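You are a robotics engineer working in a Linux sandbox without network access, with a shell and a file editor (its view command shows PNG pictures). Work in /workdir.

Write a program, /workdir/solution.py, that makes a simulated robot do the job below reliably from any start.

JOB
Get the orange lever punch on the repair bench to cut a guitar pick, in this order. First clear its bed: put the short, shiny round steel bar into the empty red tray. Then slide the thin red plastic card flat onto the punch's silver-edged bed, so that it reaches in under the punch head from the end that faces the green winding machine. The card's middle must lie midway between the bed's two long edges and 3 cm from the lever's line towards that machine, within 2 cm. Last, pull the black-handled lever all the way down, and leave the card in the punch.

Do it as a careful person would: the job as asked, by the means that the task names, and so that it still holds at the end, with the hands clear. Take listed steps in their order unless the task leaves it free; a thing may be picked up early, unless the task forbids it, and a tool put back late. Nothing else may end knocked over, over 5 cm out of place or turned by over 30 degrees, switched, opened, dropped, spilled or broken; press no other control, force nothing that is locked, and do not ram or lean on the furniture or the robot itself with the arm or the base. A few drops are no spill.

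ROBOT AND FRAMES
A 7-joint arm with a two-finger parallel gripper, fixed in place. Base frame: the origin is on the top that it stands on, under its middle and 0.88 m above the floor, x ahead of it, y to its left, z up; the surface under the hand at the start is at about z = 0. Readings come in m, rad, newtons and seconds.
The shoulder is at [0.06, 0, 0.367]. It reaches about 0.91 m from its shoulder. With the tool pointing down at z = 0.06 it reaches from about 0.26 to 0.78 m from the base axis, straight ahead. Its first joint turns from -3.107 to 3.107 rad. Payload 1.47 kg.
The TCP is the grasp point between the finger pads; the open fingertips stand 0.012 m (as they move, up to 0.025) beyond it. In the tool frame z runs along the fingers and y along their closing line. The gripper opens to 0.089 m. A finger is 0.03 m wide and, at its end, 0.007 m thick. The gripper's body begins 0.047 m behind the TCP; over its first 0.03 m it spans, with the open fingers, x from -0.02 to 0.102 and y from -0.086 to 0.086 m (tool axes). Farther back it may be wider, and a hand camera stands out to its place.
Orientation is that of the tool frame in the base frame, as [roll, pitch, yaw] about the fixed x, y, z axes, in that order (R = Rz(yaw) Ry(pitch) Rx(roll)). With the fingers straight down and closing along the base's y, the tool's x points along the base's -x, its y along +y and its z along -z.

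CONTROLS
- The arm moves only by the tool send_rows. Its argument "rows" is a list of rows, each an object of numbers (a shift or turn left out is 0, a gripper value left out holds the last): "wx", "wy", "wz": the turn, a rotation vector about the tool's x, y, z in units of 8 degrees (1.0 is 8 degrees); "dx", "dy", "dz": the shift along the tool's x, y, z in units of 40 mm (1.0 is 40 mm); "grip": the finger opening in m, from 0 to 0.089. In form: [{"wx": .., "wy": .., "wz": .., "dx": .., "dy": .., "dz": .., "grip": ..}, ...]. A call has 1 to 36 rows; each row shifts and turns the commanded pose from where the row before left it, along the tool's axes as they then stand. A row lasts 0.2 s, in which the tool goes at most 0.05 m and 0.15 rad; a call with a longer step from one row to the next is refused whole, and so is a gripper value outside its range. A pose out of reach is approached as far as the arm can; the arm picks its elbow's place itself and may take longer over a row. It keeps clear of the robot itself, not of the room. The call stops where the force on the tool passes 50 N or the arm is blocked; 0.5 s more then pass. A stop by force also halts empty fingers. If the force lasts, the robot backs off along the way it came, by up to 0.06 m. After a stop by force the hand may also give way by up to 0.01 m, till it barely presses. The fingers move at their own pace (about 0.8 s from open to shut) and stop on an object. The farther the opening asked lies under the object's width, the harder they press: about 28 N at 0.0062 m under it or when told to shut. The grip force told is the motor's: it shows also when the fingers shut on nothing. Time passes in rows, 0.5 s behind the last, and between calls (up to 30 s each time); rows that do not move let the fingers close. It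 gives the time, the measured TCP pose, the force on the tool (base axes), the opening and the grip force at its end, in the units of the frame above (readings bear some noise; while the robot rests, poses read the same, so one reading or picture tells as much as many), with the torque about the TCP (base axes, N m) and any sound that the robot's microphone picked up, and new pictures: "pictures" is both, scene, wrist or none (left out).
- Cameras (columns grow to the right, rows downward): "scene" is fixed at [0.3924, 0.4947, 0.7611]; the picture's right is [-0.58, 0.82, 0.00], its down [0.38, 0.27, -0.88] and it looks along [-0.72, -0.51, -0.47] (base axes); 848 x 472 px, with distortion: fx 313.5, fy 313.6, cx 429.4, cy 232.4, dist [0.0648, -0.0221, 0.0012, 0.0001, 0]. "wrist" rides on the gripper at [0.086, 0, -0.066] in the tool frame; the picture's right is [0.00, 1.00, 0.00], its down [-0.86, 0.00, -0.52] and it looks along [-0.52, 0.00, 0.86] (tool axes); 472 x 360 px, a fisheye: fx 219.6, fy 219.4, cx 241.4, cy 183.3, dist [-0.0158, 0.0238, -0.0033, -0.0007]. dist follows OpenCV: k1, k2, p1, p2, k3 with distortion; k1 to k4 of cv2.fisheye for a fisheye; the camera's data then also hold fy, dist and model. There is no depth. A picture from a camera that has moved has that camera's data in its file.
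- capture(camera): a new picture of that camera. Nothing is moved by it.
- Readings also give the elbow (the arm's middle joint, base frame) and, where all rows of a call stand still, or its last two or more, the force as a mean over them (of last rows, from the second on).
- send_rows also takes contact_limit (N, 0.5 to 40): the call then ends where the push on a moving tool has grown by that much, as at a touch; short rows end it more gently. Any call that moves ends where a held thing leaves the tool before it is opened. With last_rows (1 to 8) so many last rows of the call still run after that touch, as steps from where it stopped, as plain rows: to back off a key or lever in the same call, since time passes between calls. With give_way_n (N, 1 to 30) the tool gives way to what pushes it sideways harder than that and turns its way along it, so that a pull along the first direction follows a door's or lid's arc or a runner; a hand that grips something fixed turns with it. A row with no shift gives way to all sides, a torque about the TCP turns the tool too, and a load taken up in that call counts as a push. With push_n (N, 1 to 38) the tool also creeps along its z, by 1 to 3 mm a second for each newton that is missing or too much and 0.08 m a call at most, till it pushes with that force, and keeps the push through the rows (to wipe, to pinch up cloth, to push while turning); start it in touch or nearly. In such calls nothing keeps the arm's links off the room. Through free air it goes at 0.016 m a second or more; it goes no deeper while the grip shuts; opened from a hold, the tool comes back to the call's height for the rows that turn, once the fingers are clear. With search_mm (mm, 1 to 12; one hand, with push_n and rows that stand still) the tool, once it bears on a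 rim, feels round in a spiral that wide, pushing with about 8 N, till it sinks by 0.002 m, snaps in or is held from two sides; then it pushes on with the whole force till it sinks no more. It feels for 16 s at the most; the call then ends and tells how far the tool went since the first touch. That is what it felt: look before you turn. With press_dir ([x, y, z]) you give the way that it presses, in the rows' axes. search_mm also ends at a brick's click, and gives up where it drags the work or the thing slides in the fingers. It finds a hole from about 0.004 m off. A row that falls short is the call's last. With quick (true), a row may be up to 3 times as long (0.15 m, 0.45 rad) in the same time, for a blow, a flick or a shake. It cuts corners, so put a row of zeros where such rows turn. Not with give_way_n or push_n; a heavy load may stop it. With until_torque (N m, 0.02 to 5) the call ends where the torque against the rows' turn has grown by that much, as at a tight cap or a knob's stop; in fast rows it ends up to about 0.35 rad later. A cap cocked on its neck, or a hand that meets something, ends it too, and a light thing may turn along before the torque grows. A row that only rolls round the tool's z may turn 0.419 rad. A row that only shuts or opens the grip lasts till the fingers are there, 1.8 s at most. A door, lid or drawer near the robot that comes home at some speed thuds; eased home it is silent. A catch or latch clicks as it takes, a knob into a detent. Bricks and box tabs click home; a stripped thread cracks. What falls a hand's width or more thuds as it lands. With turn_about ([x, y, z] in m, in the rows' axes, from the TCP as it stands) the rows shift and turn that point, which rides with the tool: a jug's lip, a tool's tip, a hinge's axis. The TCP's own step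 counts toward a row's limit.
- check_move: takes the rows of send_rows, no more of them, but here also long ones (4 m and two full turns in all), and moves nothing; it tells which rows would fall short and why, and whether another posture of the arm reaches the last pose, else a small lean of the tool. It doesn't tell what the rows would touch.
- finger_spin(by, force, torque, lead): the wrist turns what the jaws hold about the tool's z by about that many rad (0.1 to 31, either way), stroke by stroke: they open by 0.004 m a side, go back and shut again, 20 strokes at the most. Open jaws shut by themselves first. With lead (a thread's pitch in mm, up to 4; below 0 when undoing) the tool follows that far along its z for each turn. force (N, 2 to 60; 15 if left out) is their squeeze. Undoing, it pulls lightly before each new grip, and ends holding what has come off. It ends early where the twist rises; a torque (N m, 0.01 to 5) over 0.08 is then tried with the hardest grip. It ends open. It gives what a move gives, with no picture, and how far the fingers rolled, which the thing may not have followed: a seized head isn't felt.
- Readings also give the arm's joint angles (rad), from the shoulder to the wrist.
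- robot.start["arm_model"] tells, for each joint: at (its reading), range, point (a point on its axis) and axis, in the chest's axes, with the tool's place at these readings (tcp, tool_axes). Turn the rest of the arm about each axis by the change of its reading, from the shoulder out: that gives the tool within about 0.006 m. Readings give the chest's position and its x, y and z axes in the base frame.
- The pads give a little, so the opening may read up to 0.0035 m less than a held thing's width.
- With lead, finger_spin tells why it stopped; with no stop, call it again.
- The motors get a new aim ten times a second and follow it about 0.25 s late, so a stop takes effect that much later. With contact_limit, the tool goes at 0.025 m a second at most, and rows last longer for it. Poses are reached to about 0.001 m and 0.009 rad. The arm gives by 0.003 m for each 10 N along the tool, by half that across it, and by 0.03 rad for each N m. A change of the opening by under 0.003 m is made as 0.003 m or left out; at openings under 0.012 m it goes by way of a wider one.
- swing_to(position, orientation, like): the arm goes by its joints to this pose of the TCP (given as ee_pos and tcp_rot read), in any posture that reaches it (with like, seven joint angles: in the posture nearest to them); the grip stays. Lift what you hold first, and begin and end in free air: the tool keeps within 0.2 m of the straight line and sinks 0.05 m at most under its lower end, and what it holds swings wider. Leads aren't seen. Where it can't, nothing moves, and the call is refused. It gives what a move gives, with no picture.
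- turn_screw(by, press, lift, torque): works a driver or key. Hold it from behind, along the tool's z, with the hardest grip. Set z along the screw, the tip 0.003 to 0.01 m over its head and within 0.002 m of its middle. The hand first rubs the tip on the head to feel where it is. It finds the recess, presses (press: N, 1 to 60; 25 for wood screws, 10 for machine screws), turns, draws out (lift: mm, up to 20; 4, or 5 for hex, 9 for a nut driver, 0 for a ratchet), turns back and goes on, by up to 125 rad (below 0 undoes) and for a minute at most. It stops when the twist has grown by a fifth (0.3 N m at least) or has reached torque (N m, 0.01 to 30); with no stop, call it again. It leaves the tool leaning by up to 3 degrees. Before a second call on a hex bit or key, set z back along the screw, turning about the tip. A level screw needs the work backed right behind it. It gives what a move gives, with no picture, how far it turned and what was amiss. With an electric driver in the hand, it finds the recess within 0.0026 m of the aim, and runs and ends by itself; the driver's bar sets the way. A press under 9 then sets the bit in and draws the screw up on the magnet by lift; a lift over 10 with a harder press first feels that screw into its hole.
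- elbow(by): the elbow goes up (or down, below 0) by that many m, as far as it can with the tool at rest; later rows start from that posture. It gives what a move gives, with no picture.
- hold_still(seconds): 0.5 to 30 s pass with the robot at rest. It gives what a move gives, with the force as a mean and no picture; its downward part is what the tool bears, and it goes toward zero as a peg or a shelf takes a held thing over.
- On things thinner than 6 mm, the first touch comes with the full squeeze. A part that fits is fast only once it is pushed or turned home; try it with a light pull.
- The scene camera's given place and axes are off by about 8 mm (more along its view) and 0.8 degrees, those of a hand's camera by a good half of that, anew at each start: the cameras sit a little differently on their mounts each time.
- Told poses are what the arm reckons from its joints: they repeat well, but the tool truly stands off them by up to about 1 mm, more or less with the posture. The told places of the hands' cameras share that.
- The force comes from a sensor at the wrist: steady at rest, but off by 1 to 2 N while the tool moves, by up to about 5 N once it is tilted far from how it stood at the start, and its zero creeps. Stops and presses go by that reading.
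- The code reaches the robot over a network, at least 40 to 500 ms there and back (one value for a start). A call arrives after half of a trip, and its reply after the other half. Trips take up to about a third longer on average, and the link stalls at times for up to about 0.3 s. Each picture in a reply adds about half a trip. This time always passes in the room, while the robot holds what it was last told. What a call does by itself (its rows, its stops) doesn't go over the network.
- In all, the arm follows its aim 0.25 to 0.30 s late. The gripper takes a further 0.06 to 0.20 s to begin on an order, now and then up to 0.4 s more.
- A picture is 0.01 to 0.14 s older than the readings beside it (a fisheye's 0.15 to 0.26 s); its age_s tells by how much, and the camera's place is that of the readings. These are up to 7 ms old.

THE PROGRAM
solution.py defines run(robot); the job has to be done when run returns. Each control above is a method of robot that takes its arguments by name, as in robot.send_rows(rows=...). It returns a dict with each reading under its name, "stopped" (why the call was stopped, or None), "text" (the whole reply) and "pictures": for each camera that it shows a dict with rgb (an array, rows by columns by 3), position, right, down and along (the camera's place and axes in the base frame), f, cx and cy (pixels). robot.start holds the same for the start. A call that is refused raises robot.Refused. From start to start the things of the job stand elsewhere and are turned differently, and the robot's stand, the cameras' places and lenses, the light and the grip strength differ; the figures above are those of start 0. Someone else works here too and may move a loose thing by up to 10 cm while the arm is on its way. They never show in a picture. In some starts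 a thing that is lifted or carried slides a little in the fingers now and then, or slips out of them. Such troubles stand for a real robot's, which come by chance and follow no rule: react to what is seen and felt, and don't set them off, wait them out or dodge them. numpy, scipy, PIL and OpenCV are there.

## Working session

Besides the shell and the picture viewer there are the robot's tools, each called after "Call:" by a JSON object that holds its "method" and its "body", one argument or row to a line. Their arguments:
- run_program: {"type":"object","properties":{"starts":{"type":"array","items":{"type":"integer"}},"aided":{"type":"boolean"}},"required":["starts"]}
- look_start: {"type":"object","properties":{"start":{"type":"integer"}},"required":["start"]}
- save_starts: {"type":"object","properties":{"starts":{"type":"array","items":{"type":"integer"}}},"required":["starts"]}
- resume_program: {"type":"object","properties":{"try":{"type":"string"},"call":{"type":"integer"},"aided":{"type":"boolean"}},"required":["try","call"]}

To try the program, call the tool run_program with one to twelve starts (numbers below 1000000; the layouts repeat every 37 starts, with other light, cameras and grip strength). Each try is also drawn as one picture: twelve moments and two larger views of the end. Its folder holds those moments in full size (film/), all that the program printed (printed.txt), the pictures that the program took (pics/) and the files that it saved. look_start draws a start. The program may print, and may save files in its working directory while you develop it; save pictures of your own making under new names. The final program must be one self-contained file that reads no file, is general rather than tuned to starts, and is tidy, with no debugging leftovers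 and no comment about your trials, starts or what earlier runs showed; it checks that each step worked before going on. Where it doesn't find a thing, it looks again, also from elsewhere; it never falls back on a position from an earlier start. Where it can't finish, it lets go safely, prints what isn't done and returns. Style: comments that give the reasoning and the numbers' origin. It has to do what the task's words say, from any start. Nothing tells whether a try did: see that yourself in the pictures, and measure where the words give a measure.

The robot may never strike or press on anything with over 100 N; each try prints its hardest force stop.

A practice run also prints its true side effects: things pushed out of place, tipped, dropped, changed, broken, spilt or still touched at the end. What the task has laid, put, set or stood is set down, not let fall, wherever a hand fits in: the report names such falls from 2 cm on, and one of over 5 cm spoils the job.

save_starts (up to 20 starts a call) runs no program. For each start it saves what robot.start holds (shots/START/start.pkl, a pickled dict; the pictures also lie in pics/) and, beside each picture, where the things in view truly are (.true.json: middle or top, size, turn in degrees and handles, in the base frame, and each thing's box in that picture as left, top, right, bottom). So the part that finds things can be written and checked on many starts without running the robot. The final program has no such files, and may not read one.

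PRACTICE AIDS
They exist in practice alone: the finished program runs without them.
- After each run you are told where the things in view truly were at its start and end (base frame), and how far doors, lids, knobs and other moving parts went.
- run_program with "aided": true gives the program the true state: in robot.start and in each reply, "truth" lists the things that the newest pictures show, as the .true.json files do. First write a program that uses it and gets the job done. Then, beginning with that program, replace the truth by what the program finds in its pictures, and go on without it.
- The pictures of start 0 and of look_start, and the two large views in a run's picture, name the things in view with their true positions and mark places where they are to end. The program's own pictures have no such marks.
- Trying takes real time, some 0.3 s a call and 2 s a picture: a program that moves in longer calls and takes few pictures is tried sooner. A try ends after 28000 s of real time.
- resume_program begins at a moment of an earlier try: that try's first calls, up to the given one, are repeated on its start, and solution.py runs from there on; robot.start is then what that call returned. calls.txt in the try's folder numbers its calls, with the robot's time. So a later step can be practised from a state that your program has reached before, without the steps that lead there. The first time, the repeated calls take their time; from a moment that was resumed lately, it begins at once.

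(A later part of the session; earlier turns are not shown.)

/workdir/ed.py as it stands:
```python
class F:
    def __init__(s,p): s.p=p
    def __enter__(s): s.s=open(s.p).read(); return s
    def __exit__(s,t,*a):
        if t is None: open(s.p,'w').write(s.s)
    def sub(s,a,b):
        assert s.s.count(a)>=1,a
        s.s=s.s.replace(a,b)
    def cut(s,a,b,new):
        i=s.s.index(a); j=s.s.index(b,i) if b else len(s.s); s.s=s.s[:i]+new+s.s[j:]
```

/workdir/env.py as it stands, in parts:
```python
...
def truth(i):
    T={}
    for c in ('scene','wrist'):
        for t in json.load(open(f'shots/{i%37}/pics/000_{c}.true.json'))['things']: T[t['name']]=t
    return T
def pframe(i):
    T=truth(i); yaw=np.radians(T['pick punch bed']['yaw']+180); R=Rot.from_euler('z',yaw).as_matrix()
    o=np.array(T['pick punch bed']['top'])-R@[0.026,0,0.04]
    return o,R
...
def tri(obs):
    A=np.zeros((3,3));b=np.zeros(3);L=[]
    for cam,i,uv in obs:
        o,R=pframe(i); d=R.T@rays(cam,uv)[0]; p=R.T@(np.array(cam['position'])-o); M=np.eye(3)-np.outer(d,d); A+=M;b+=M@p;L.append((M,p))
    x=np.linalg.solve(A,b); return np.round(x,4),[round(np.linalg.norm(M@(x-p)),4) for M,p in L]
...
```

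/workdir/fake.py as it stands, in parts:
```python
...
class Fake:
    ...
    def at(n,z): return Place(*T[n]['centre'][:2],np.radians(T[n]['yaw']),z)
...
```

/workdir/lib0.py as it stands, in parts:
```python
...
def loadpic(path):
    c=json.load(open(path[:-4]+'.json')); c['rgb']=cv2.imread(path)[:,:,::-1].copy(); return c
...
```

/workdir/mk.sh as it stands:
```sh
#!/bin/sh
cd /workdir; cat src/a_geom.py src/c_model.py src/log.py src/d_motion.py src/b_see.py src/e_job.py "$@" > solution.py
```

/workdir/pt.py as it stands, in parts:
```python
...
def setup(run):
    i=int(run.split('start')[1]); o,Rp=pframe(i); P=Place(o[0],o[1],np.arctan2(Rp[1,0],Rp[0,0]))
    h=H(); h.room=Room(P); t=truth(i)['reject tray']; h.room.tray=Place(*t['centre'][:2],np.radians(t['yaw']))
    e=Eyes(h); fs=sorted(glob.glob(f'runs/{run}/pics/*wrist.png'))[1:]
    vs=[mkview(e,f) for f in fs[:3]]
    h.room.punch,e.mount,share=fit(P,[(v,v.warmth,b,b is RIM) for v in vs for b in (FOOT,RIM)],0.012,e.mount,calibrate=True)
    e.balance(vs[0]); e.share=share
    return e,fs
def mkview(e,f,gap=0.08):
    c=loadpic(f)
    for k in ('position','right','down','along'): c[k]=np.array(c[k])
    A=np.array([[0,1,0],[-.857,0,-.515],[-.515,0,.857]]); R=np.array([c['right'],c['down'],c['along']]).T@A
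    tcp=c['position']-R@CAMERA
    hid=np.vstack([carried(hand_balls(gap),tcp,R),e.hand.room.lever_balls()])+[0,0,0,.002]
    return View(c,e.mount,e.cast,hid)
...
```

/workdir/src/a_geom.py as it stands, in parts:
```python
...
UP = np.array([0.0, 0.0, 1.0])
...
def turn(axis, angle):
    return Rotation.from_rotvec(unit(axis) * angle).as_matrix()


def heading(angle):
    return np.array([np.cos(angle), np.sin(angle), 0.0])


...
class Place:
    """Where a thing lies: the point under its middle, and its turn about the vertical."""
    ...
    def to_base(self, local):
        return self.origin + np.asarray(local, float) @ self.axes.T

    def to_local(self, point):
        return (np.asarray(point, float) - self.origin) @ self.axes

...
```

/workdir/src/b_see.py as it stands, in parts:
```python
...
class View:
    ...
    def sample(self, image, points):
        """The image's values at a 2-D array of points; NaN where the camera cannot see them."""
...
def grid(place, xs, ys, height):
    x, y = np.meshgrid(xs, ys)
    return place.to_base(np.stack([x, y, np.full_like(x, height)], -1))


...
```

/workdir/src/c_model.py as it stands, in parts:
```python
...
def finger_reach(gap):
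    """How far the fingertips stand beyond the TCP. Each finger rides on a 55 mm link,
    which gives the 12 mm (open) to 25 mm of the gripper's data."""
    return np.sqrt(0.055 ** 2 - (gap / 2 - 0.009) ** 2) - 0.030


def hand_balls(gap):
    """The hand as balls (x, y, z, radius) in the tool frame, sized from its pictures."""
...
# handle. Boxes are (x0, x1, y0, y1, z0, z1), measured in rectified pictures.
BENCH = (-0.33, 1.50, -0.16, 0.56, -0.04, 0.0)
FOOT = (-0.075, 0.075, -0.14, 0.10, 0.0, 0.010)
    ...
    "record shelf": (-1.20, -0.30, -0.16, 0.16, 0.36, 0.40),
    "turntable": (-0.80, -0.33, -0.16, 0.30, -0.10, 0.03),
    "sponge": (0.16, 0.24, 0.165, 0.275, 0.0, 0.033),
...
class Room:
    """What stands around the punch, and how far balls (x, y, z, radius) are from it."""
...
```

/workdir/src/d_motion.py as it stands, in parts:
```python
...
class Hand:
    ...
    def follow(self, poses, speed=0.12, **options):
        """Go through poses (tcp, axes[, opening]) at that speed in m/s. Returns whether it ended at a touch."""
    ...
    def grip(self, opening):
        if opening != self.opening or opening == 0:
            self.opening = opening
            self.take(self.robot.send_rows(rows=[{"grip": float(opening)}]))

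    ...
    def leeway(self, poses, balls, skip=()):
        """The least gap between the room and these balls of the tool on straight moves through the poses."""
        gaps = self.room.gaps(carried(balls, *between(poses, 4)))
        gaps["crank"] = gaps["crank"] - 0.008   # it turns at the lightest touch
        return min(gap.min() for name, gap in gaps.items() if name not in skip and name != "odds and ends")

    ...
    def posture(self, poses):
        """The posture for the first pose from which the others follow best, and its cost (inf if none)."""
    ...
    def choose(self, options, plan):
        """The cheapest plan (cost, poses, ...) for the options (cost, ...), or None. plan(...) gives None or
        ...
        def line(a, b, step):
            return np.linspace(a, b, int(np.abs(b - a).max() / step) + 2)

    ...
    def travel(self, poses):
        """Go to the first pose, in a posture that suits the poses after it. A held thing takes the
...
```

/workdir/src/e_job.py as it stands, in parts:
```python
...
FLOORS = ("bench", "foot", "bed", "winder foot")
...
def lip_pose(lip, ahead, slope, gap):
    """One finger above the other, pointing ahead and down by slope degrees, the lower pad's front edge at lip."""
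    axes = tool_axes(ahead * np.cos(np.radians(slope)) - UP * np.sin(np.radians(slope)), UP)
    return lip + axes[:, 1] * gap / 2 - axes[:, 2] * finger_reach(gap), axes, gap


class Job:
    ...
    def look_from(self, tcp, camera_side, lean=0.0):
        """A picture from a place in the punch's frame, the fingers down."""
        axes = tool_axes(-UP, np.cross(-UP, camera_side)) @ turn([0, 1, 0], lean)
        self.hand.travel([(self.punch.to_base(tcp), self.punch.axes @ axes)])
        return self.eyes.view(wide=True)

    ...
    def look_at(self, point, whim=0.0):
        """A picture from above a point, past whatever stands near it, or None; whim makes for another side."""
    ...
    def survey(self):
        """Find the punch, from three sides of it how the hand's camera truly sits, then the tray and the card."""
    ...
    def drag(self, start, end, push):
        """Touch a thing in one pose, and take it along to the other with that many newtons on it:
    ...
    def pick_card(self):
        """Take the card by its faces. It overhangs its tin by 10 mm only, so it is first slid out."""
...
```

View /workdir/runs/020_start168/film.png

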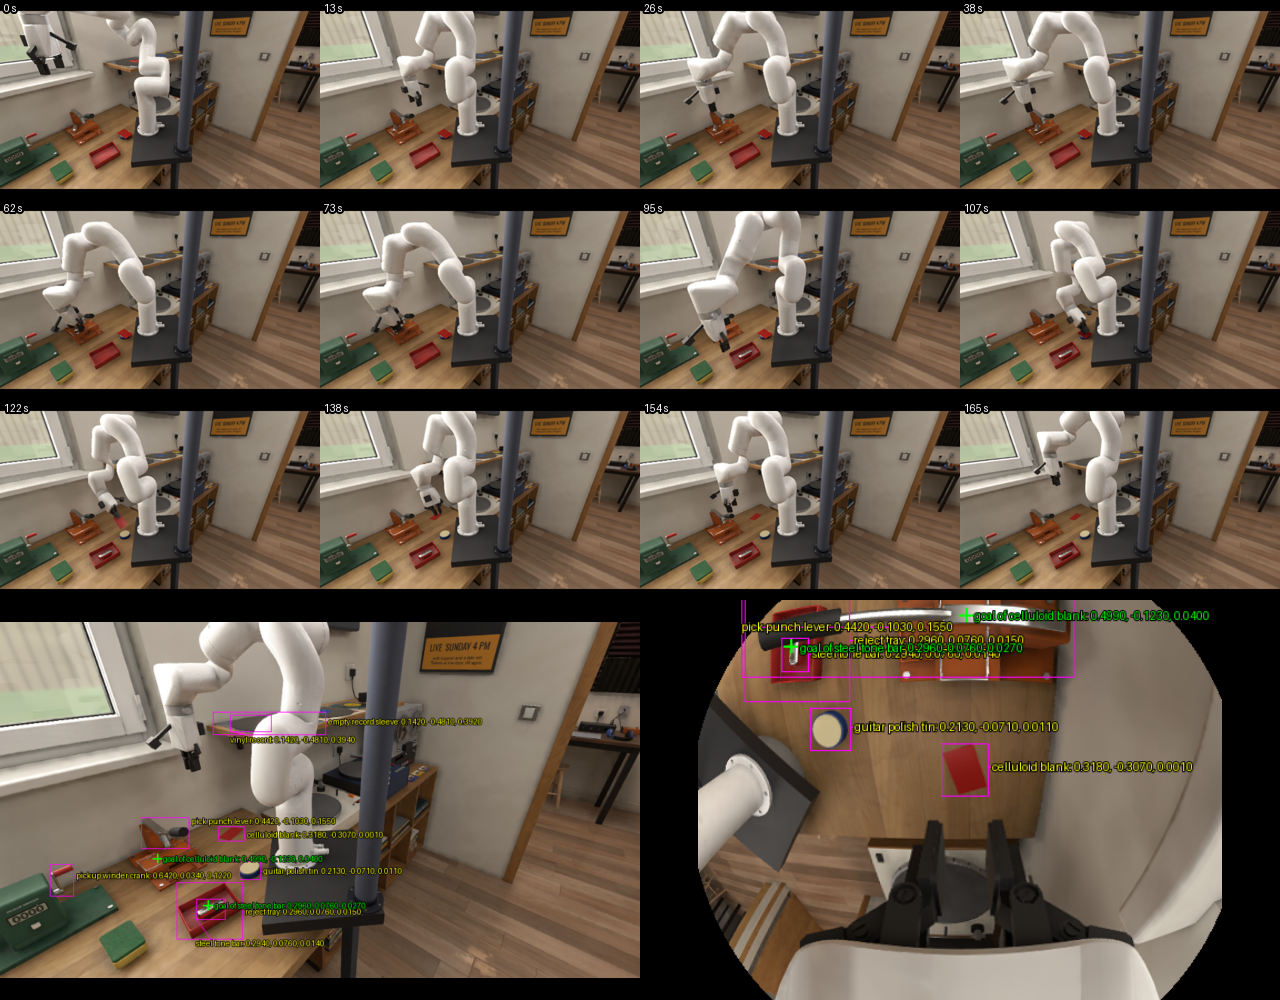

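```bash
cd /workdir && cat > src/t7.py <<'EOF'

def run(robot):
    job = Job(robot); hand = job.hand
    job.survey()
    for tcp, side, lean in (([-0.25, 0.12, 0.14], [1, 0, 0], 0.0), ([-0.28, 0.20, 0.2], [0, 1, 0], 0.0), ([-0.22, 0.05, 0.12], [1, 0, 0], -0.3),
                            ([0.12, 0.48, 0.2], [0, -1, 0], 0.0), ([0.3, 0.5, 0.22], [-1, 0, 0], 0.0)):
        try:
            job.look_from(tcp, side, lean)
        except Trouble as t:
            print(tcp, t)
    r = robot.capture(camera="scene")
    print([(t["name"], np.round(job.punch.to_local(t["centre"]), 3).tolist(), t.get("size")) for t in r["truth"] if "centre" in t])
EOF
./mk.sh src/t7.py; ls runs/020_start168/film; cat env.py; cat sheet.py
```

```text
00_0s.png
01_13s.png
02_26s.png
03_38s.png
04_62s.png
05_73s.png
06_95s.png
07_107s.png
08_122s.png
09_138s.png
10_154s.png
11_165s.png
from lib0 import *
def truth(i):
    T={}
    for c in ('scene','wrist'):
        for t in json.load(open(f'shots/{i%37}/pics/000_{c}.true.json'))['things']: T[t['name']]=t
    return T
def pframe(i):
    T=truth(i); yaw=np.radians(T['pick punch bed']['yaw']+180); R=Rot.from_euler('z',yaw).as_matrix()
    o=np.array(T['pick punch bed']['top'])-R@[0.026,0,0.04]
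    return o,R
BOX=dict(
 plate=(-.075,.075,-.14,.10,0,.01), block=(-.075,.075,-.05,.04,0,.04), column=(-.02,.02,-.11,-.05,0,.125),
 wbase=(.16,.36,-.05,.07,0,.01), wbody=(.26,.35,-.03,.05,0,.125), crank=(.21,.26,0,.02,.08,.15),
 wall=(-.9,1.2,-.3,-.145,0,.28), sill=(-.25,1.0,-.3,-.08,.28,.31), shelf=(-1.2,-.31,-.145,.17,.365,.39),
 bench=(-.30,1.5,-.145,.49,-.04,0), )
def wire(im,cam,b,o,R,col,sc):
    c=np.array([[x,y,z] for x in b[:2] for y in b[2:4] for z in b[4:]])
    for i in range(8):
        for j in range(i):
            if bin(i^j).count('1')==1:
                P=o+(c[i]+np.linspace(0,1,40)[:,None]*(c[j]-c[i]))@R.T
                d=P-cam['position']; ok=d@np.array(cam['along'])/np.linalg.norm(d,axis=1)>(0.2 if cam['model']=='fisheye' else 0.52)
                uv=(project(cam,P)+0.5)*sc-0.5
                for k in range(39):
                    if ok[k] and ok[k+1]: cv2.line(im,tuple(np.round(uv[k]*8).astype(int)),tuple(np.round(uv[k+1]*8).astype(int)),col,1,cv2.LINE_AA,3)
def over(cam,i,sc=2,boxes=None):
    im=cv2.resize(cam['rgb'][:,:,::-1],None,fx=sc,fy=sc,interpolation=cv2.INTER_CUBIC); o,R=pframe(i)
    for k,b in (boxes or BOX).items(): wire(im,cam,b,o,R,(0,255,255),sc)
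    return im
def st(i): return pickle.load(open(f'shots/{i}/start.pkl','rb'))
def tri(obs):
    A=np.zeros((3,3));b=np.zeros(3);L=[]
    for cam,i,uv in obs:
        o,R=pframe(i); d=R.T@rays(cam,uv)[0]; p=R.T@(np.array(cam['position'])-o); M=np.eye(3)-np.outer(d,d); A+=M;b+=M@p;L.append((M,p))
    x=np.linalg.solve(A,b); return np.round(x,4),[round(np.linalg.norm(M@(x-p)),4) for M,p in L]
if __name__=='__main__':
    T=[over(st(i)['pictures']['scene'],i,1.1) for i in (4,11,5,1)]
    cv2.imwrite('v/a.png',np.vstack([np.hstack(T[:2]),np.hstack(T[2:])]))
    d='runs/004_start4/pics/'
    T=[over(loadpic(d+f'{n}_wrist.png'),4,2) for n in ('006','015','004','001')]
    cv2.imwrite('v/b.png',np.vstack([np.hstack(T[:2]),np.hstack(T[2:])]))
import sys,cv2,glob,numpy as np
# sheet.py out scale cols files...
out,sc,cols=sys.argv[1],float(sys.argv[2]),int(sys.argv[3])
T=[]
for f in sys.argv[4:]:
    im=cv2.imread(f); im=cv2.resize(im,None,fx=sc,fy=sc,interpolation=cv2.INTER_CUBIC if sc>1 else cv2.INTER_AREA)
    cv2.putText(im,'/'.join(f.split('/')[-3::2])[:-4],(4,16),0,0.5,(0,255,255),1); T.append(im)
h=max(t.shape[0] for t in T); w=max(t.shape[1] for t in T)
T=[cv2.copyMakeBorder(t,0,h-t.shape[0],0,w-t.shape[1],0) for t in T]
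while len(T)%cols: T.append(T[0]*0)
cv2.imwrite(out,np.vstack([np.hstack(T[k:k+cols]) for k in range(0,len(T),cols)]))
```

Call:
{"method": "run_program", "body": {
  "starts": [168],
  "aided": true
}}

```text
start 168: the program ran to its end; ended at 48 s after 31 calls; force stops 0; side effects: none; picture: runs/021_start168/film.png
truly, at the start (base frame, m): steel tone bar middle [0.522, -0.124, 0.052], turned 108.0 degrees; reject tray middle [0.296, 0.076, 0.015], turned -144.0 degrees; celluloid blank middle [0.212, -0.071, 0.022], turned -45.0 degrees; pick punch bed top [0.499, -0.123, 0.04], turned -135.0 degrees; pick punch lever middle [0.442, -0.103, 0.155], turned to -0.0 degrees (shut 0.0, open 27.0); pickup winder crank middle [0.642, 0.034, 0.122], turned to 0.0 degrees (shut 0.0, open 360.0)
truly, at the end (base frame, m): steel tone bar middle [0.522, -0.124, 0.052], turned 108.0 degrees; reject tray middle [0.296, 0.076, 0.015], turned -144.0 degrees; celluloid blank middle [0.212, -0.071, 0.022], turned -45.0 degrees; pick punch bed top [0.499, -0.123, 0.04], turned -135.0 degrees; pick punch lever middle [0.442, -0.103, 0.155], turned to -0.0 degrees (shut 0.0, open 27.0); oil dish middle [0.322, 0.386, 0.013], turned -45.0 degrees; felt dauber middle [0.244, 0.308, 0.029], turned -45.0 degrees; pliers middle [0.508, 0.556, 0.008], turned -45.0 degrees; sponge middle [0.467, 0.156, 0.016]; guitar tuner power switch middle [0.67, 0.346, 0.039], turned to -0.0 degrees (shut 0.0, open 24.0); cross screwdriver middle [0.59, 0.64, 0.015], turned -45.0 degrees; guitar tuner middle [0.672, 0.318, 0.019], turned -135.0 degrees
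truly, parts that move: pick punch lever turns from 0 (shut) to 27 (open) degrees: -0 at the start, -0 to -0 on the way, -0 at the end; pickup winder crank turns from 0 (shut) to 360 (open) degrees: 0 at the start, 0 to 0 on the way, 0 at the end; pickup winder zero button slides from 0 (shut) to 3 (open) mm: -0 at the start, -0 to -0 on the way, -0 at the end; pickup bobbin turns from 0 (shut) to 360 (open) degrees: -0 at the start, -0 to -0 on the way, -0 at the end; turntable platter turns from 0 (shut) to 360 (open) degrees: 0 at the start, 0 to 0 on the way, 0 at the end; turntable start button slides from 0 (shut) to 3 (open) mm: -0 at the start, -0 to -0 on the way, -0 at the end; guitar tuner power switch turns from 0 (shut) to 24 (open) degrees: -0 at the start, -0 to -0 on the way, -0 at the end
[('steel tone bar', [0.042, -0.018, 0.052], [0.07, 0.022, 0.02]), ('reject tray', [0.026, 0.284, 0.015], [0.13, 0.1, 0.03]), ('celluloid blank', [-0.138, 0.24, 0.022], [0.086, 0.055, 0.001]), ('pick punch lever', [0.001, 0.054, 0.155], None), ('oil dish', [0.265, 0.483, 0.013], [0.076, 0.074, 0.025]), ('felt dauber', [0.155, 0.484, 0.029], [0.032, 0.032, 0.058]), ('pliers', [0.517, 0.469, 0.008], [0.173, 0.04, 0.016]), ('sponge', [0.203, 0.218, 0.016], None), ('guitar tuner power switch', [0.481, 0.207, 0.039], None), ('cross screwdriver', [0.634, 0.47, 0.015], [0.204, 0.034, 0.031]), ('guitar tuner', [0.462, 0.186, 0.019], [0.089, 0.104, 0.037])]
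```

```bash
cd /workdir && ./mk.sh && ls runs/021_start168/pics/*.png && python3 sheet.py v/a.png 1.2 3 $(ls runs/021_start168/pics/*wrist.png | tail -5) && python3 - <<'EOF'
from env import *
import json,glob
seen={}
for i in range(37):
    o,R=pframe(i)
    for t in truth(i).values():
        if 'centre' in t: seen.setdefault(t['name'],(np.round((np.array(t['centre'])-o)@R,3).tolist(),t.get('size')))
for k,v in seen.items(): print(k,v)
EOF
```

```text
runs/021_start168/pics/000_scene.png
runs/021_start168/pics/000_wrist.png
runs/021_start168/pics/006_wrist.png
runs/021_start168/pics/010_wrist.png
runs/021_start168/pics/014_wrist.png
runs/021_start168/pics/019_wrist.png
runs/021_start168/pics/025_wrist.png
runs/021_start168/pics/030_wrist.png
runs/021_start168/pics/034_wrist.png
runs/021_start168/pics/038_wrist.png
runs/021_start168/pics/039_scene.png
steel tone bar ([0.033, 0.015, 0.052], [0.07, 0.022, 0.02])
reject tray ([-0.011, 0.248, 0.015], [0.13, 0.1, 0.03])
celluloid blank ([-0.14, 0.24, 0.022], [0.086, 0.055, 0.001])
pick punch lever ([-0.0, 0.055, 0.155], None)
vinyl record ([-0.48, -0.0, 0.394], [0.3, 0.3, 0.002])
empty record sleeve ([-0.48, -0.0, 0.392], [0.31, 0.31, 0.003])
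pickup winder crank ([0.238, 0.01, 0.122], None)
pickup bobbin ([0.378, 0.02, 0.1], None)
sponge ([0.2, 0.22, 0.016], None)
```

View /workdir/v/a.png

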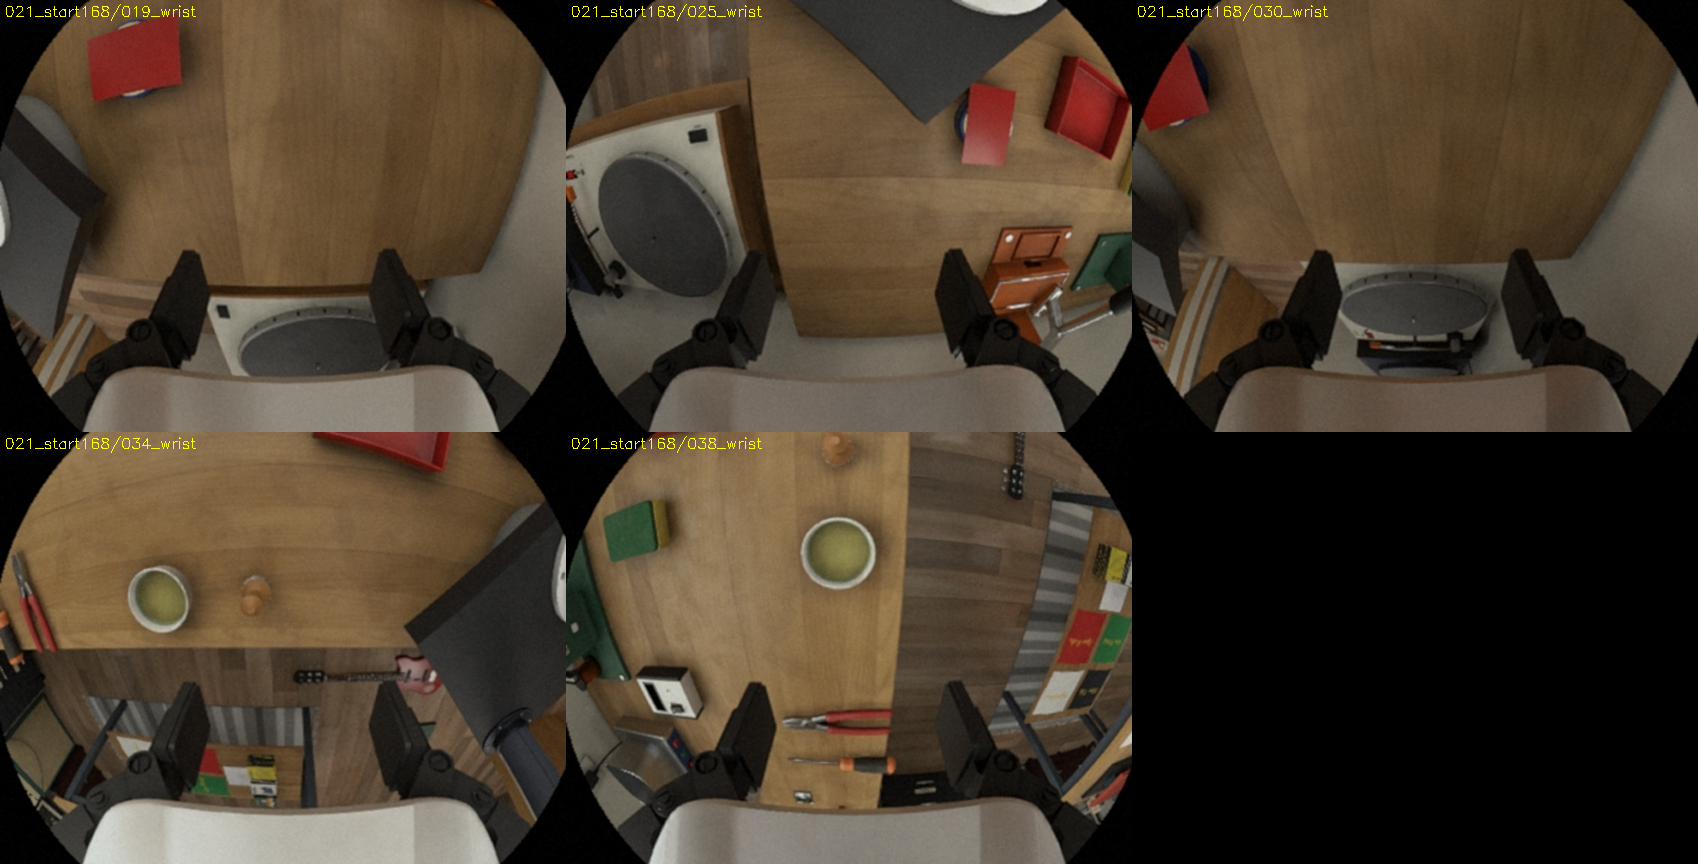

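```bash
cd /workdir && cat > /tmp/r1.py <<'EOF'
exec(open('pt.py').read())
from env import tri
e,fs=setup('021_start168'); P=e.hand.room.punch
T=[]
for f in fs[3:6]:
    v=mkview(e,f); v.hidden=v.hidden[:0]
    pts=grid(P,np.arange(-0.6,0.1,0.0015),np.arange(-0.2,0.6,0.0015),0)
    im=np.nan_to_num(v.sample(v.picture['rgb'],pts))[:,:,::-1].astype(np.uint8).copy()
    for u in np.arange(-0.6,0.1,0.1): x=int((u+0.6)/0.0015); cv2.line(im,(x,0),(x,8),(0,255,255)); cv2.putText(im,f'{u:.1f}',(x,20),0,0.35,(0,255,255))
    for w in np.arange(-0.2,0.6,0.1): y=int((w+0.2)/0.0015); cv2.line(im,(0,y),(8,y),(0,255,255)); cv2.putText(im,f'{w:.1f}',(10,y+4),0,0.35,(0,255,255))
    T.append(im)
    us=np.arange(-0.45,-0.25,0.001)
    for w in (-0.05,0.05,0.15,0.25):
        g=v.sample(v.colour,grid(P,us,np.arange(w-0.01,w+0.01,0.002),0)).mean(0)
        d=np.linalg.norm(g[4:]-g[:-4],axis=1); k=np.nanargmax(np.nan_to_num(d)); print(f[-13:],w,round(us[k+2],3),round(d[k],2))
cv2.imwrite('v/a.png',np.hstack(T))
# start button of the turntable in two views
print(tri([(loadpic(fs[3]),168,np.array([[223/1.2,311/1.2]])),(loadpic(fs[4]),168,np.array([[(697-566)/1.2,135/1.2]]))]))
EOF
PYTHONPATH=. python3 /tmp/r1.py
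```

```text
Traceback (most recent call last):
  File "/tmp/r1.py", line 1, in <module>
    exec(open('pt.py').read())
    ~~~~^^^^^^^^^^^^^^^^^^^^^^
  File "<string>", line 1, in <module>
  File "<string>", line 5, in <module>
ModuleNotFoundError: No module named 'cv2'
```

View /workdir/v/a.png

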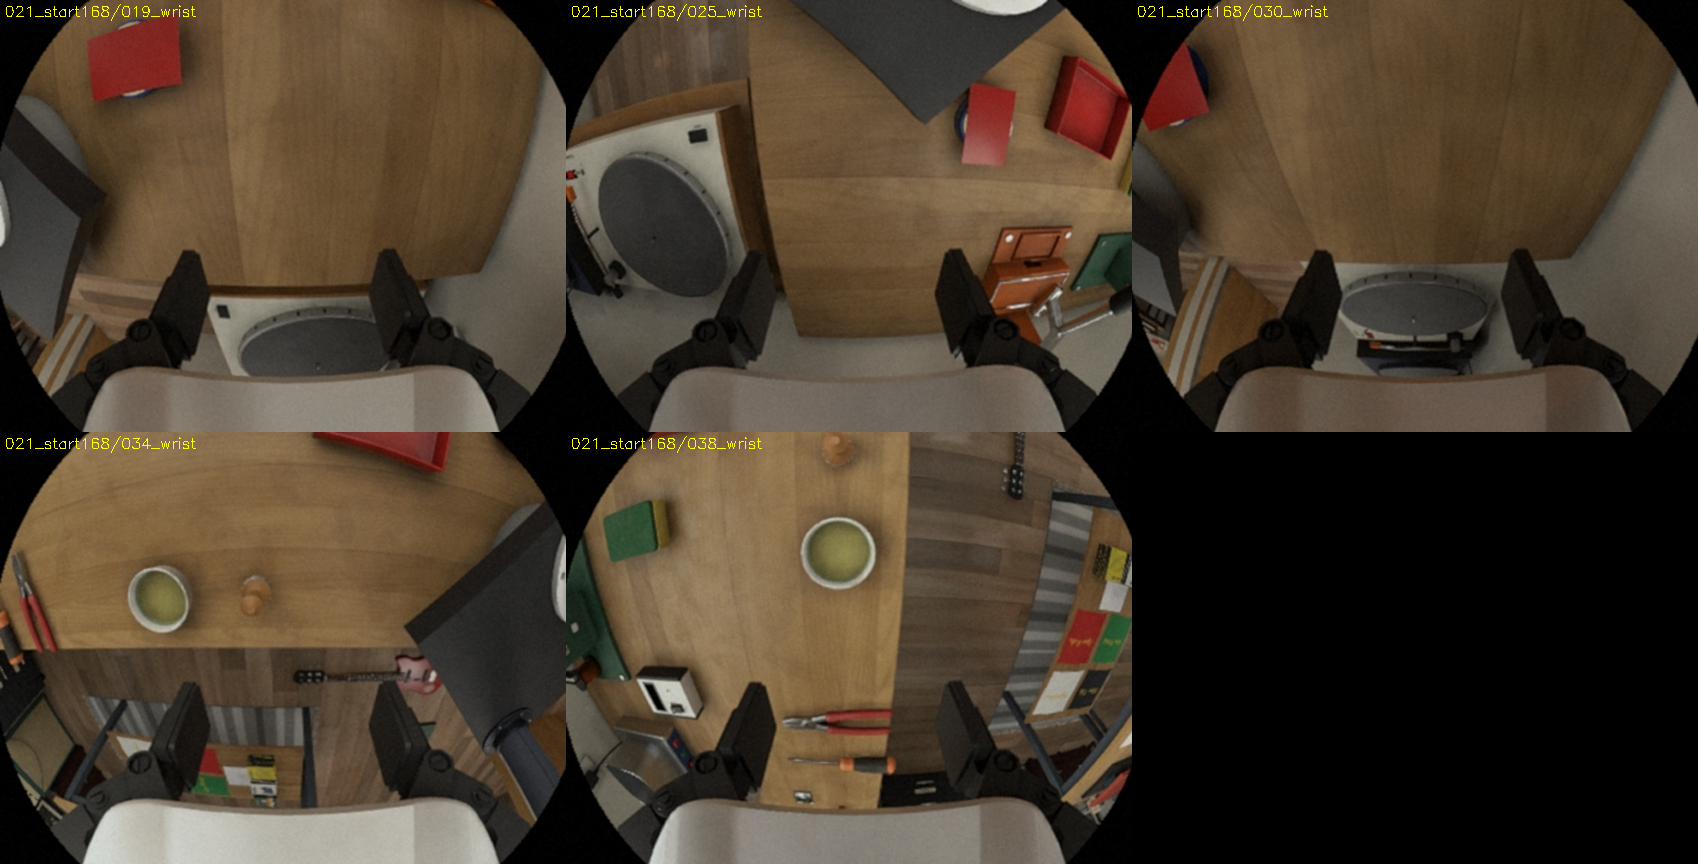

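```bash
cd /workdir && echo $PYTHONPATH; cat > py <<'EOF'
#!/bin/sh
cd /workdir; OMP_NUM_THREADS=1 OPENBLAS_NUM_THREADS=1 PYTHONPATH=/workdir:$PYTHONPATH exec python3 "$@"
EOF
chmod +x py; ./py /tmp/r1.py
```

```text
019_wrist.png -0.05 -0.387 0.69
019_wrist.png 0.05 -0.388 0.8
019_wrist.png 0.15 -0.389 1.0
019_wrist.png 0.25 -0.357 0.34
025_wrist.png -0.05 -0.418 0.44
025_wrist.png 0.05 -0.392 1.34
025_wrist.png 0.15 -0.391 1.46
025_wrist.png 0.25 -0.39 1.34
030_wrist.png -0.05 -0.387 0.47
030_wrist.png 0.05 -0.406 0.29
030_wrist.png 0.15 -0.388 0.41
030_wrist.png 0.25 -0.448 0.21
(array([-0.5052,  0.2258, -0.0622]), [np.float64(0.002), np.float64(0.002)])
```

View /workdir/v/a.png

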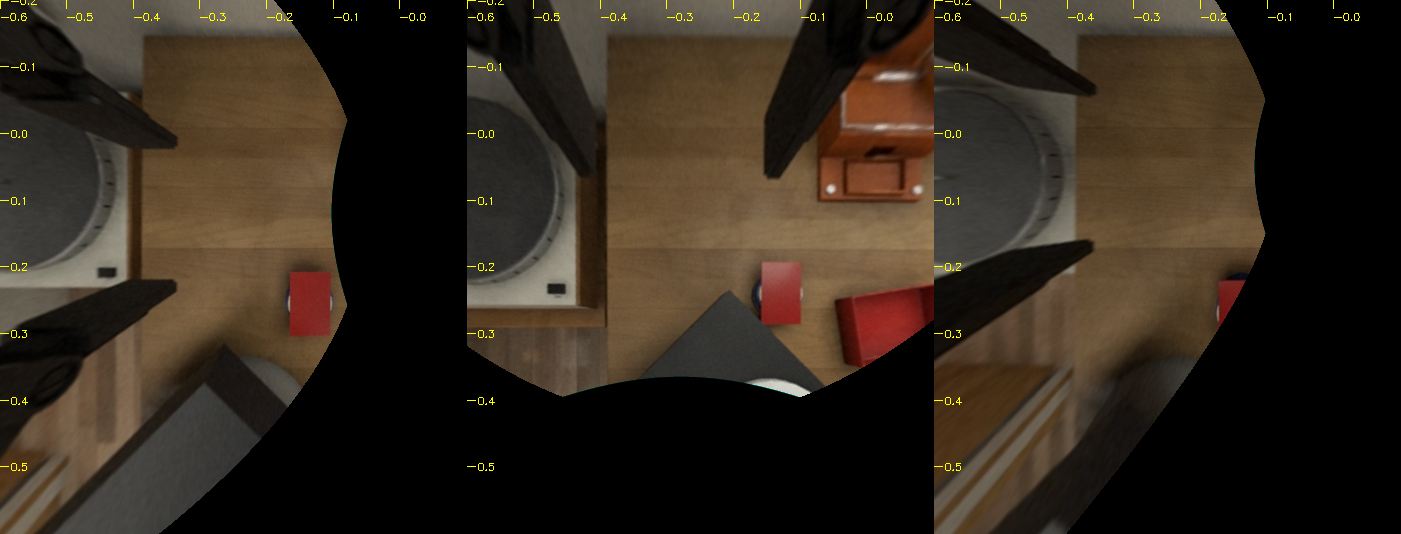

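```bash
cd /workdir && cat > /tmp/e5.py <<'EOF'
from ed import F
with F('src/c_model.py') as f:
    f.sub('BENCH = (-0.33,','BENCH = (-0.39,')
    f.sub('"turntable": (-0.80, -0.33, -0.16, 0.30, -0.10, 0.03)','"turntable": (-0.90, -0.39, -0.16, 0.35, -0.20, -0.02)')
EOF
./py /tmp/e5.py; ./mk.sh; cat > /tmp/f5.py <<'EOF'
exec(open('fake.py').read().split("if __name__")[0])
def LOG(*a): pass
done=set()
for i in range(37):
    o,Rp=pframe(i); P=Place(o[0],o[1],np.arctan2(Rp[1,0],Rp[0,0])); key=tuple(np.round(P.to_local([0,0,0])[:2],2))+(round(P.yaw,1),)
    if key in done: continue
    done.add(key); r=Fake(i); job=Job(r); hand=job.hand; hand.room=Room(P); print(i,key)
    for dyaw in (0,-0.3,0.3):
        row=[]
        for v in (-0.05,0.0,0.05,0.1,0.15,0.2,0.25):
            ah=heading(P.yaw+dyaw); c=P.to_base([-0.379,v,0])
            lip=lambda b,h,s,g=0.022: lip_pose(c-b*ah+h*UP,ah,s,g)
            poses=[lip(0.03,0.06,42),lip(0.055,-0.0115,33),lip(0.019,0.009,19),lip(0.02,0.1,42)]
            row.append(f"{hand.posture(poses)[1]:.1f}/{hand.leeway(poses,hand_balls(0.022))*1000:.0f}")
        print('  ',dyaw,*row)
EOF
./py /tmp/f5.py
cat > src/t8.py <<'EOF'

def run(robot):
    job = Job(robot); hand = job.hand
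    job.survey(); job.pick_card(); P = job.punch
    hand.travel([lip_pose(P.to_base([-0.22, 0.0, 0.066]), P.axes[:, 1], 42, 0)])
    hand.grip(0.03); hand.load = hand.load[:0]
    hand.follow([lip_pose(P.to_base([-0.22, -0.03, 0.09]), P.axes[:, 1], 65, 0.03)], 0.04)
    def true():
        job.look_at(P.to_base([-0.22, 0.05, 0]))
        t = [x for x in robot.capture(camera="wrist")["truth"] if "blank" in x["name"]][0]
        print("card", np.round(P.to_local(t["centre"]), 4), round(t["yaw"] - np.degrees(P.yaw)))
        return Place(*t["centre"][:2], np.radians(t["yaw"]))
    card = true()
    for n, (slope, roll, gap, push) in enumerate(((60, 0, 0, 3), (75, 90, 0, 3), (90, 0, 0, 3), (90, 0, 0.04, 4), (90, 0, 0.04, 8))):
        goal = Place(*P.to_base([(-0.30, -0.18)[n % 2], 0.06, 0])[:2], card.yaw + (1, -1)[n % 2])
        def plan(yaw):
            axes = lip_pose(0, heading(yaw), min(slope, 89.99), 0)[1] @ turn(UP, np.radians(roll))
            edge = axes @ [*(-np.sign(axes[2, :2].round(2)) * [0.015, 0.007]), finger_reach(gap)]
            start, end = ((at.to_base([0, 0, 0.001] - edge), at.axes @ axes) for at in (card, goal))
            poses = [(start[0] + 0.03 * UP, start[1]), start, end]
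            if hand.leeway(poses, hand_balls(gap), FLOORS) > 0.01: return 0, poses
        best = hand.choose([(0, y) for y in np.pi / 2 * np.arange(4)], plan)
        if not best: print("no plan"); continue
        hand.grip(gap); hand.travel(best[1]); job.drag(*best[1][1:3], push)
        print(slope, roll, gap, push, "goal", np.round(P.to_local(goal.origin), 3), round(np.degrees(goal.yaw - P.yaw)))
        card = true()
EOF
./mk.sh src/t8.py
```

```text
0 (np.float64(-0.24), np.float64(0.44), np.float64(-0.0))
   0 inf/4 inf/4 inf/4 inf/4 inf/4 inf/4 2.4/4
   -0.3 inf/4 inf/4 inf/4 inf/4 inf/4 2.1/4 0.7/4
   0.3 inf/-21 inf/4 inf/4 inf/4 inf/4 inf/4 inf/4
2 (np.float64(-0.19), np.float64(0.44), np.float64(0.0))
   0 inf/4 inf/4 inf/4 inf/4 inf/4 inf/4 2.5/4
   -0.3 inf/4 inf/4 inf/4 inf/4 inf/4 2.2/4 0.8/4
   0.3 inf/-21 inf/4 inf/4 inf/4 inf/4 inf/4 inf/4
3 (np.float64(-0.24), np.float64(0.44), np.float64(0.8))
   0 inf/4 inf/4 inf/4 inf/4 inf/4 5.9/4 2.3/4
   -0.3 inf/4 inf/4 inf/4 inf/4 5.9/4 2.1/4 0.8/4
   0.3 inf/-21 inf/4 inf/4 inf/4 inf/4 inf/4 inf/4
5 (np.float64(-0.14), np.float64(0.44), np.float64(-0.0))
   0 inf/4 inf/4 inf/4 inf/4 inf/4 inf/4 2.9/4
   -0.3 inf/4 inf/4 inf/4 inf/4 4.8/4 2.1/4 1.4/4
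   0.3 inf/-21 inf/4 inf/4 inf/4 inf/4 inf/4 inf/4
11 (np.float64(-0.24), np.float64(0.44), np.float64(1.6))
   0 inf/4 inf/4 inf/4 inf/4 inf/4 inf/4 0.8/4
   -0.3 inf/4 inf/4 inf/4 inf/4 3.1/4 0.8/4 0.3/4
   0.3 inf/-21 inf/4 inf/4 inf/4 inf/4 inf/4 inf/4
```

Call:
{"method": "run_program", "body": {
  "starts": [114],
  "aided": true
}}

```text
start 114: the program crashed; ended at 50 s after 27 calls; force stops 0; side effects: card is still touched; picture: runs/022_start114/film.png
truly, at the start (base frame, m): steel tone bar middle [0.513, -0.125, 0.052], turned -5.0 degrees; reject tray middle [0.339, 0.11, 0.015], turned -19.0 degrees; celluloid blank middle [0.212, -0.071, 0.022], turned -45.0 degrees; pick punch bed top [0.499, -0.123, 0.04], turned -135.0 degrees; pick punch lever middle [0.442, -0.103, 0.155], turned to -0.0 degrees (shut 0.0, open 27.0); vinyl record middle [0.142, -0.481, 0.394], turned -45.0 degrees; empty record sleeve middle [0.142, -0.481, 0.392], turned -45.0 degrees
truly, at the end (base frame, m): steel tone bar middle [0.513, -0.125, 0.052], turned -5.0 degrees; reject tray middle [0.339, 0.11, 0.015], turned -19.0 degrees; celluloid blank middle [0.23, -0.089, 0.105], turned -45.0 degrees; pick punch bed top [0.499, -0.123, 0.04], turned -135.0 degrees; pick punch lever middle [0.442, -0.103, 0.155], turned to -0.0 degrees (shut 0.0, open 27.0); guitar polish tin middle [0.213, -0.071, 0.011], turned -45.0 degrees; sponge middle [0.467, 0.156, 0.016]; turntable start button middle [-0.025, -0.332, -0.042], slid to -0.0 (shut 0.0, open 0.003); pickup winder crank middle [0.642, 0.034, 0.122], turned to 0.0 degrees (shut 0.0, open 360.0); felt dauber middle [0.244, 0.308, 0.029], turned -45.0 degrees
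truly, parts that move: pick punch lever turns from 0 (shut) to 27 (open) degrees: -0 at the start, -0 to -0 on the way, -0 at the end; pickup winder crank turns from 0 (shut) to 360 (open) degrees: 0 at the start, 0 to 0 on the way, 0 at the end; pickup winder zero button slides from 0 (shut) to 3 (open) mm: -0 at the start, -0 to -0 on the way, -0 at the end; pickup bobbin turns from 0 (shut) to 360 (open) degrees: -0 at the start, -0 to -0 on the way, -0 at the end; turntable start button slides from 0 (shut) to 3 (open) mm: -0 at the start, -0 to -0 on the way, -0 at the end
Traceback (most recent call last):
  File "solution.py", line 1275, in run
    hand.travel([lip_pose(P.to_base([-0.22, 0.0, 0.066]), P.axes[:, 1], 42, 0)])
    ~~~~~~~~~~~^^^^^^^^^^^^^^^^^^^^^^^^^^^^^^^^^^^^^^^^^^^^^^^^^^^^^^^^^^^^^^^^^
  File "solution.py", line 458, in travel
    raise Trouble("a pose is out of reach")
<run_path>.Trouble: a pose is out of reach
```

```bash
cd /workdir && sed -i 's/"turntable": (-0.90, -0.39, -0.16, 0.35, -0.20, -0.02)/"turntable": (-0.90, -0.43, -0.16, 0.35, -0.20, -0.015)/' src/c_model.py && sed -i 's/lip_pose(P.to_base(\[-0.22, 0.0, 0.066\]), P.axes\[:, 1\], 42, 0)/lip_pose(P.to_base([-0.19, 0.07, 0.06]), -P.axes[:, 0], 50, 0)/; s/lip_pose(P.to_base(\[-0.22, -0.03, 0.09\]), P.axes\[:, 1\], 65, 0.03)/lip_pose(P.to_base([-0.16, 0.07, 0.06]), -P.axes[:, 0], 65, 0.03)/' src/t8.py && ./mk.sh src/t8.py
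```

```text
(no output)
```

Call:
{"method": "run_program", "body": {
  "starts": [114],
  "aided": true
}}

```text
start 114: the program ran to its end; ended at 234 s after 113 calls; force stops 0; side effects: none; picture: runs/023_start114/film.png
truly, at the start (base frame, m): steel tone bar middle [0.513, -0.125, 0.052], turned -5.0 degrees; reject tray middle [0.339, 0.11, 0.015], turned -19.0 degrees; celluloid blank middle [0.212, -0.071, 0.022], turned -45.0 degrees; pick punch bed top [0.499, -0.123, 0.04], turned -135.0 degrees; pick punch lever middle [0.442, -0.103, 0.155], turned to -0.0 degrees (shut 0.0, open 27.0); vinyl record middle [0.142, -0.481, 0.394], turned -45.0 degrees; empty record sleeve middle [0.142, -0.481, 0.392], turned -45.0 degrees
truly, at the end (base frame, m): steel tone bar middle [0.513, -0.125, 0.052], turned -5.0 degrees; reject tray middle [0.339, 0.11, 0.015], turned -19.0 degrees; celluloid blank middle [0.23, -0.303, 0.001], turned 62.0 degrees; pick punch bed top [0.499, -0.123, 0.04], turned -135.0 degrees; pick punch lever middle [0.442, -0.103, 0.155], turned to -0.0 degrees (shut 0.0, open 27.0); guitar polish tin middle [0.213, -0.072, 0.011], turned -45.0 degrees; pickup winder crank middle [0.642, 0.034, 0.122], turned to 0.0 degrees (shut 0.0, open 360.0); sponge middle [0.467, 0.156, 0.016]; empty record sleeve middle [0.142, -0.481, 0.392], turned -45.0 degrees; vinyl record middle [0.142, -0.481, 0.394], turned -45.0 degrees; turntable start button middle [-0.025, -0.332, -0.042], slid to -0.0 (shut 0.0, open 0.003)
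truly, parts that move: pick punch lever turns from 0 (shut) to 27 (open) degrees: -0 at the start, -0 to -0 on the way, -0 at the end; pickup winder crank turns from 0 (shut) to 360 (open) degrees: 0 at the start, 0 to 0 on the way, 0 at the end; pickup winder zero button slides from 0 (shut) to 3 (open) mm: -0 at the start, -0 to -0 on the way, -0 at the end; pickup bobbin turns from 0 (shut) to 360 (open) degrees: -0 at the start, -0 to -0 on the way, -0 at the end; turntable start button slides from 0 (shut) to 3 (open) mm: -0 at the start, -0 to -0 on the way, -0 at the end; turntable platter turns from 0 (shut) to 360 (open) degrees: 0 at the start, 0 to 0 on the way, 0 at the end
card [-0.1915  0.0704  0.001 ] 0
60 0 0 3 goal [-0.3   0.06  0.  ] 57
card [-0.2962  0.0628  0.001 ] 49
75 90 0 3 goal [-0.18  0.06  0.  ] -9
card [-0.1888  0.0605  0.001 ] 16
90 0 0 3 goal [-0.3   0.06  0.  ] 73
card [-0.1738  0.1537  0.001 ] 16
90 0 0.04 4 goal [-0.18  0.06  0.  ] -42
card [-0.1781  0.0653  0.001 ] -38
90 0 0.04 8 goal [-0.3   0.06  0.  ] 19
card [-0.2905  0.0656  0.001 ] 17
```

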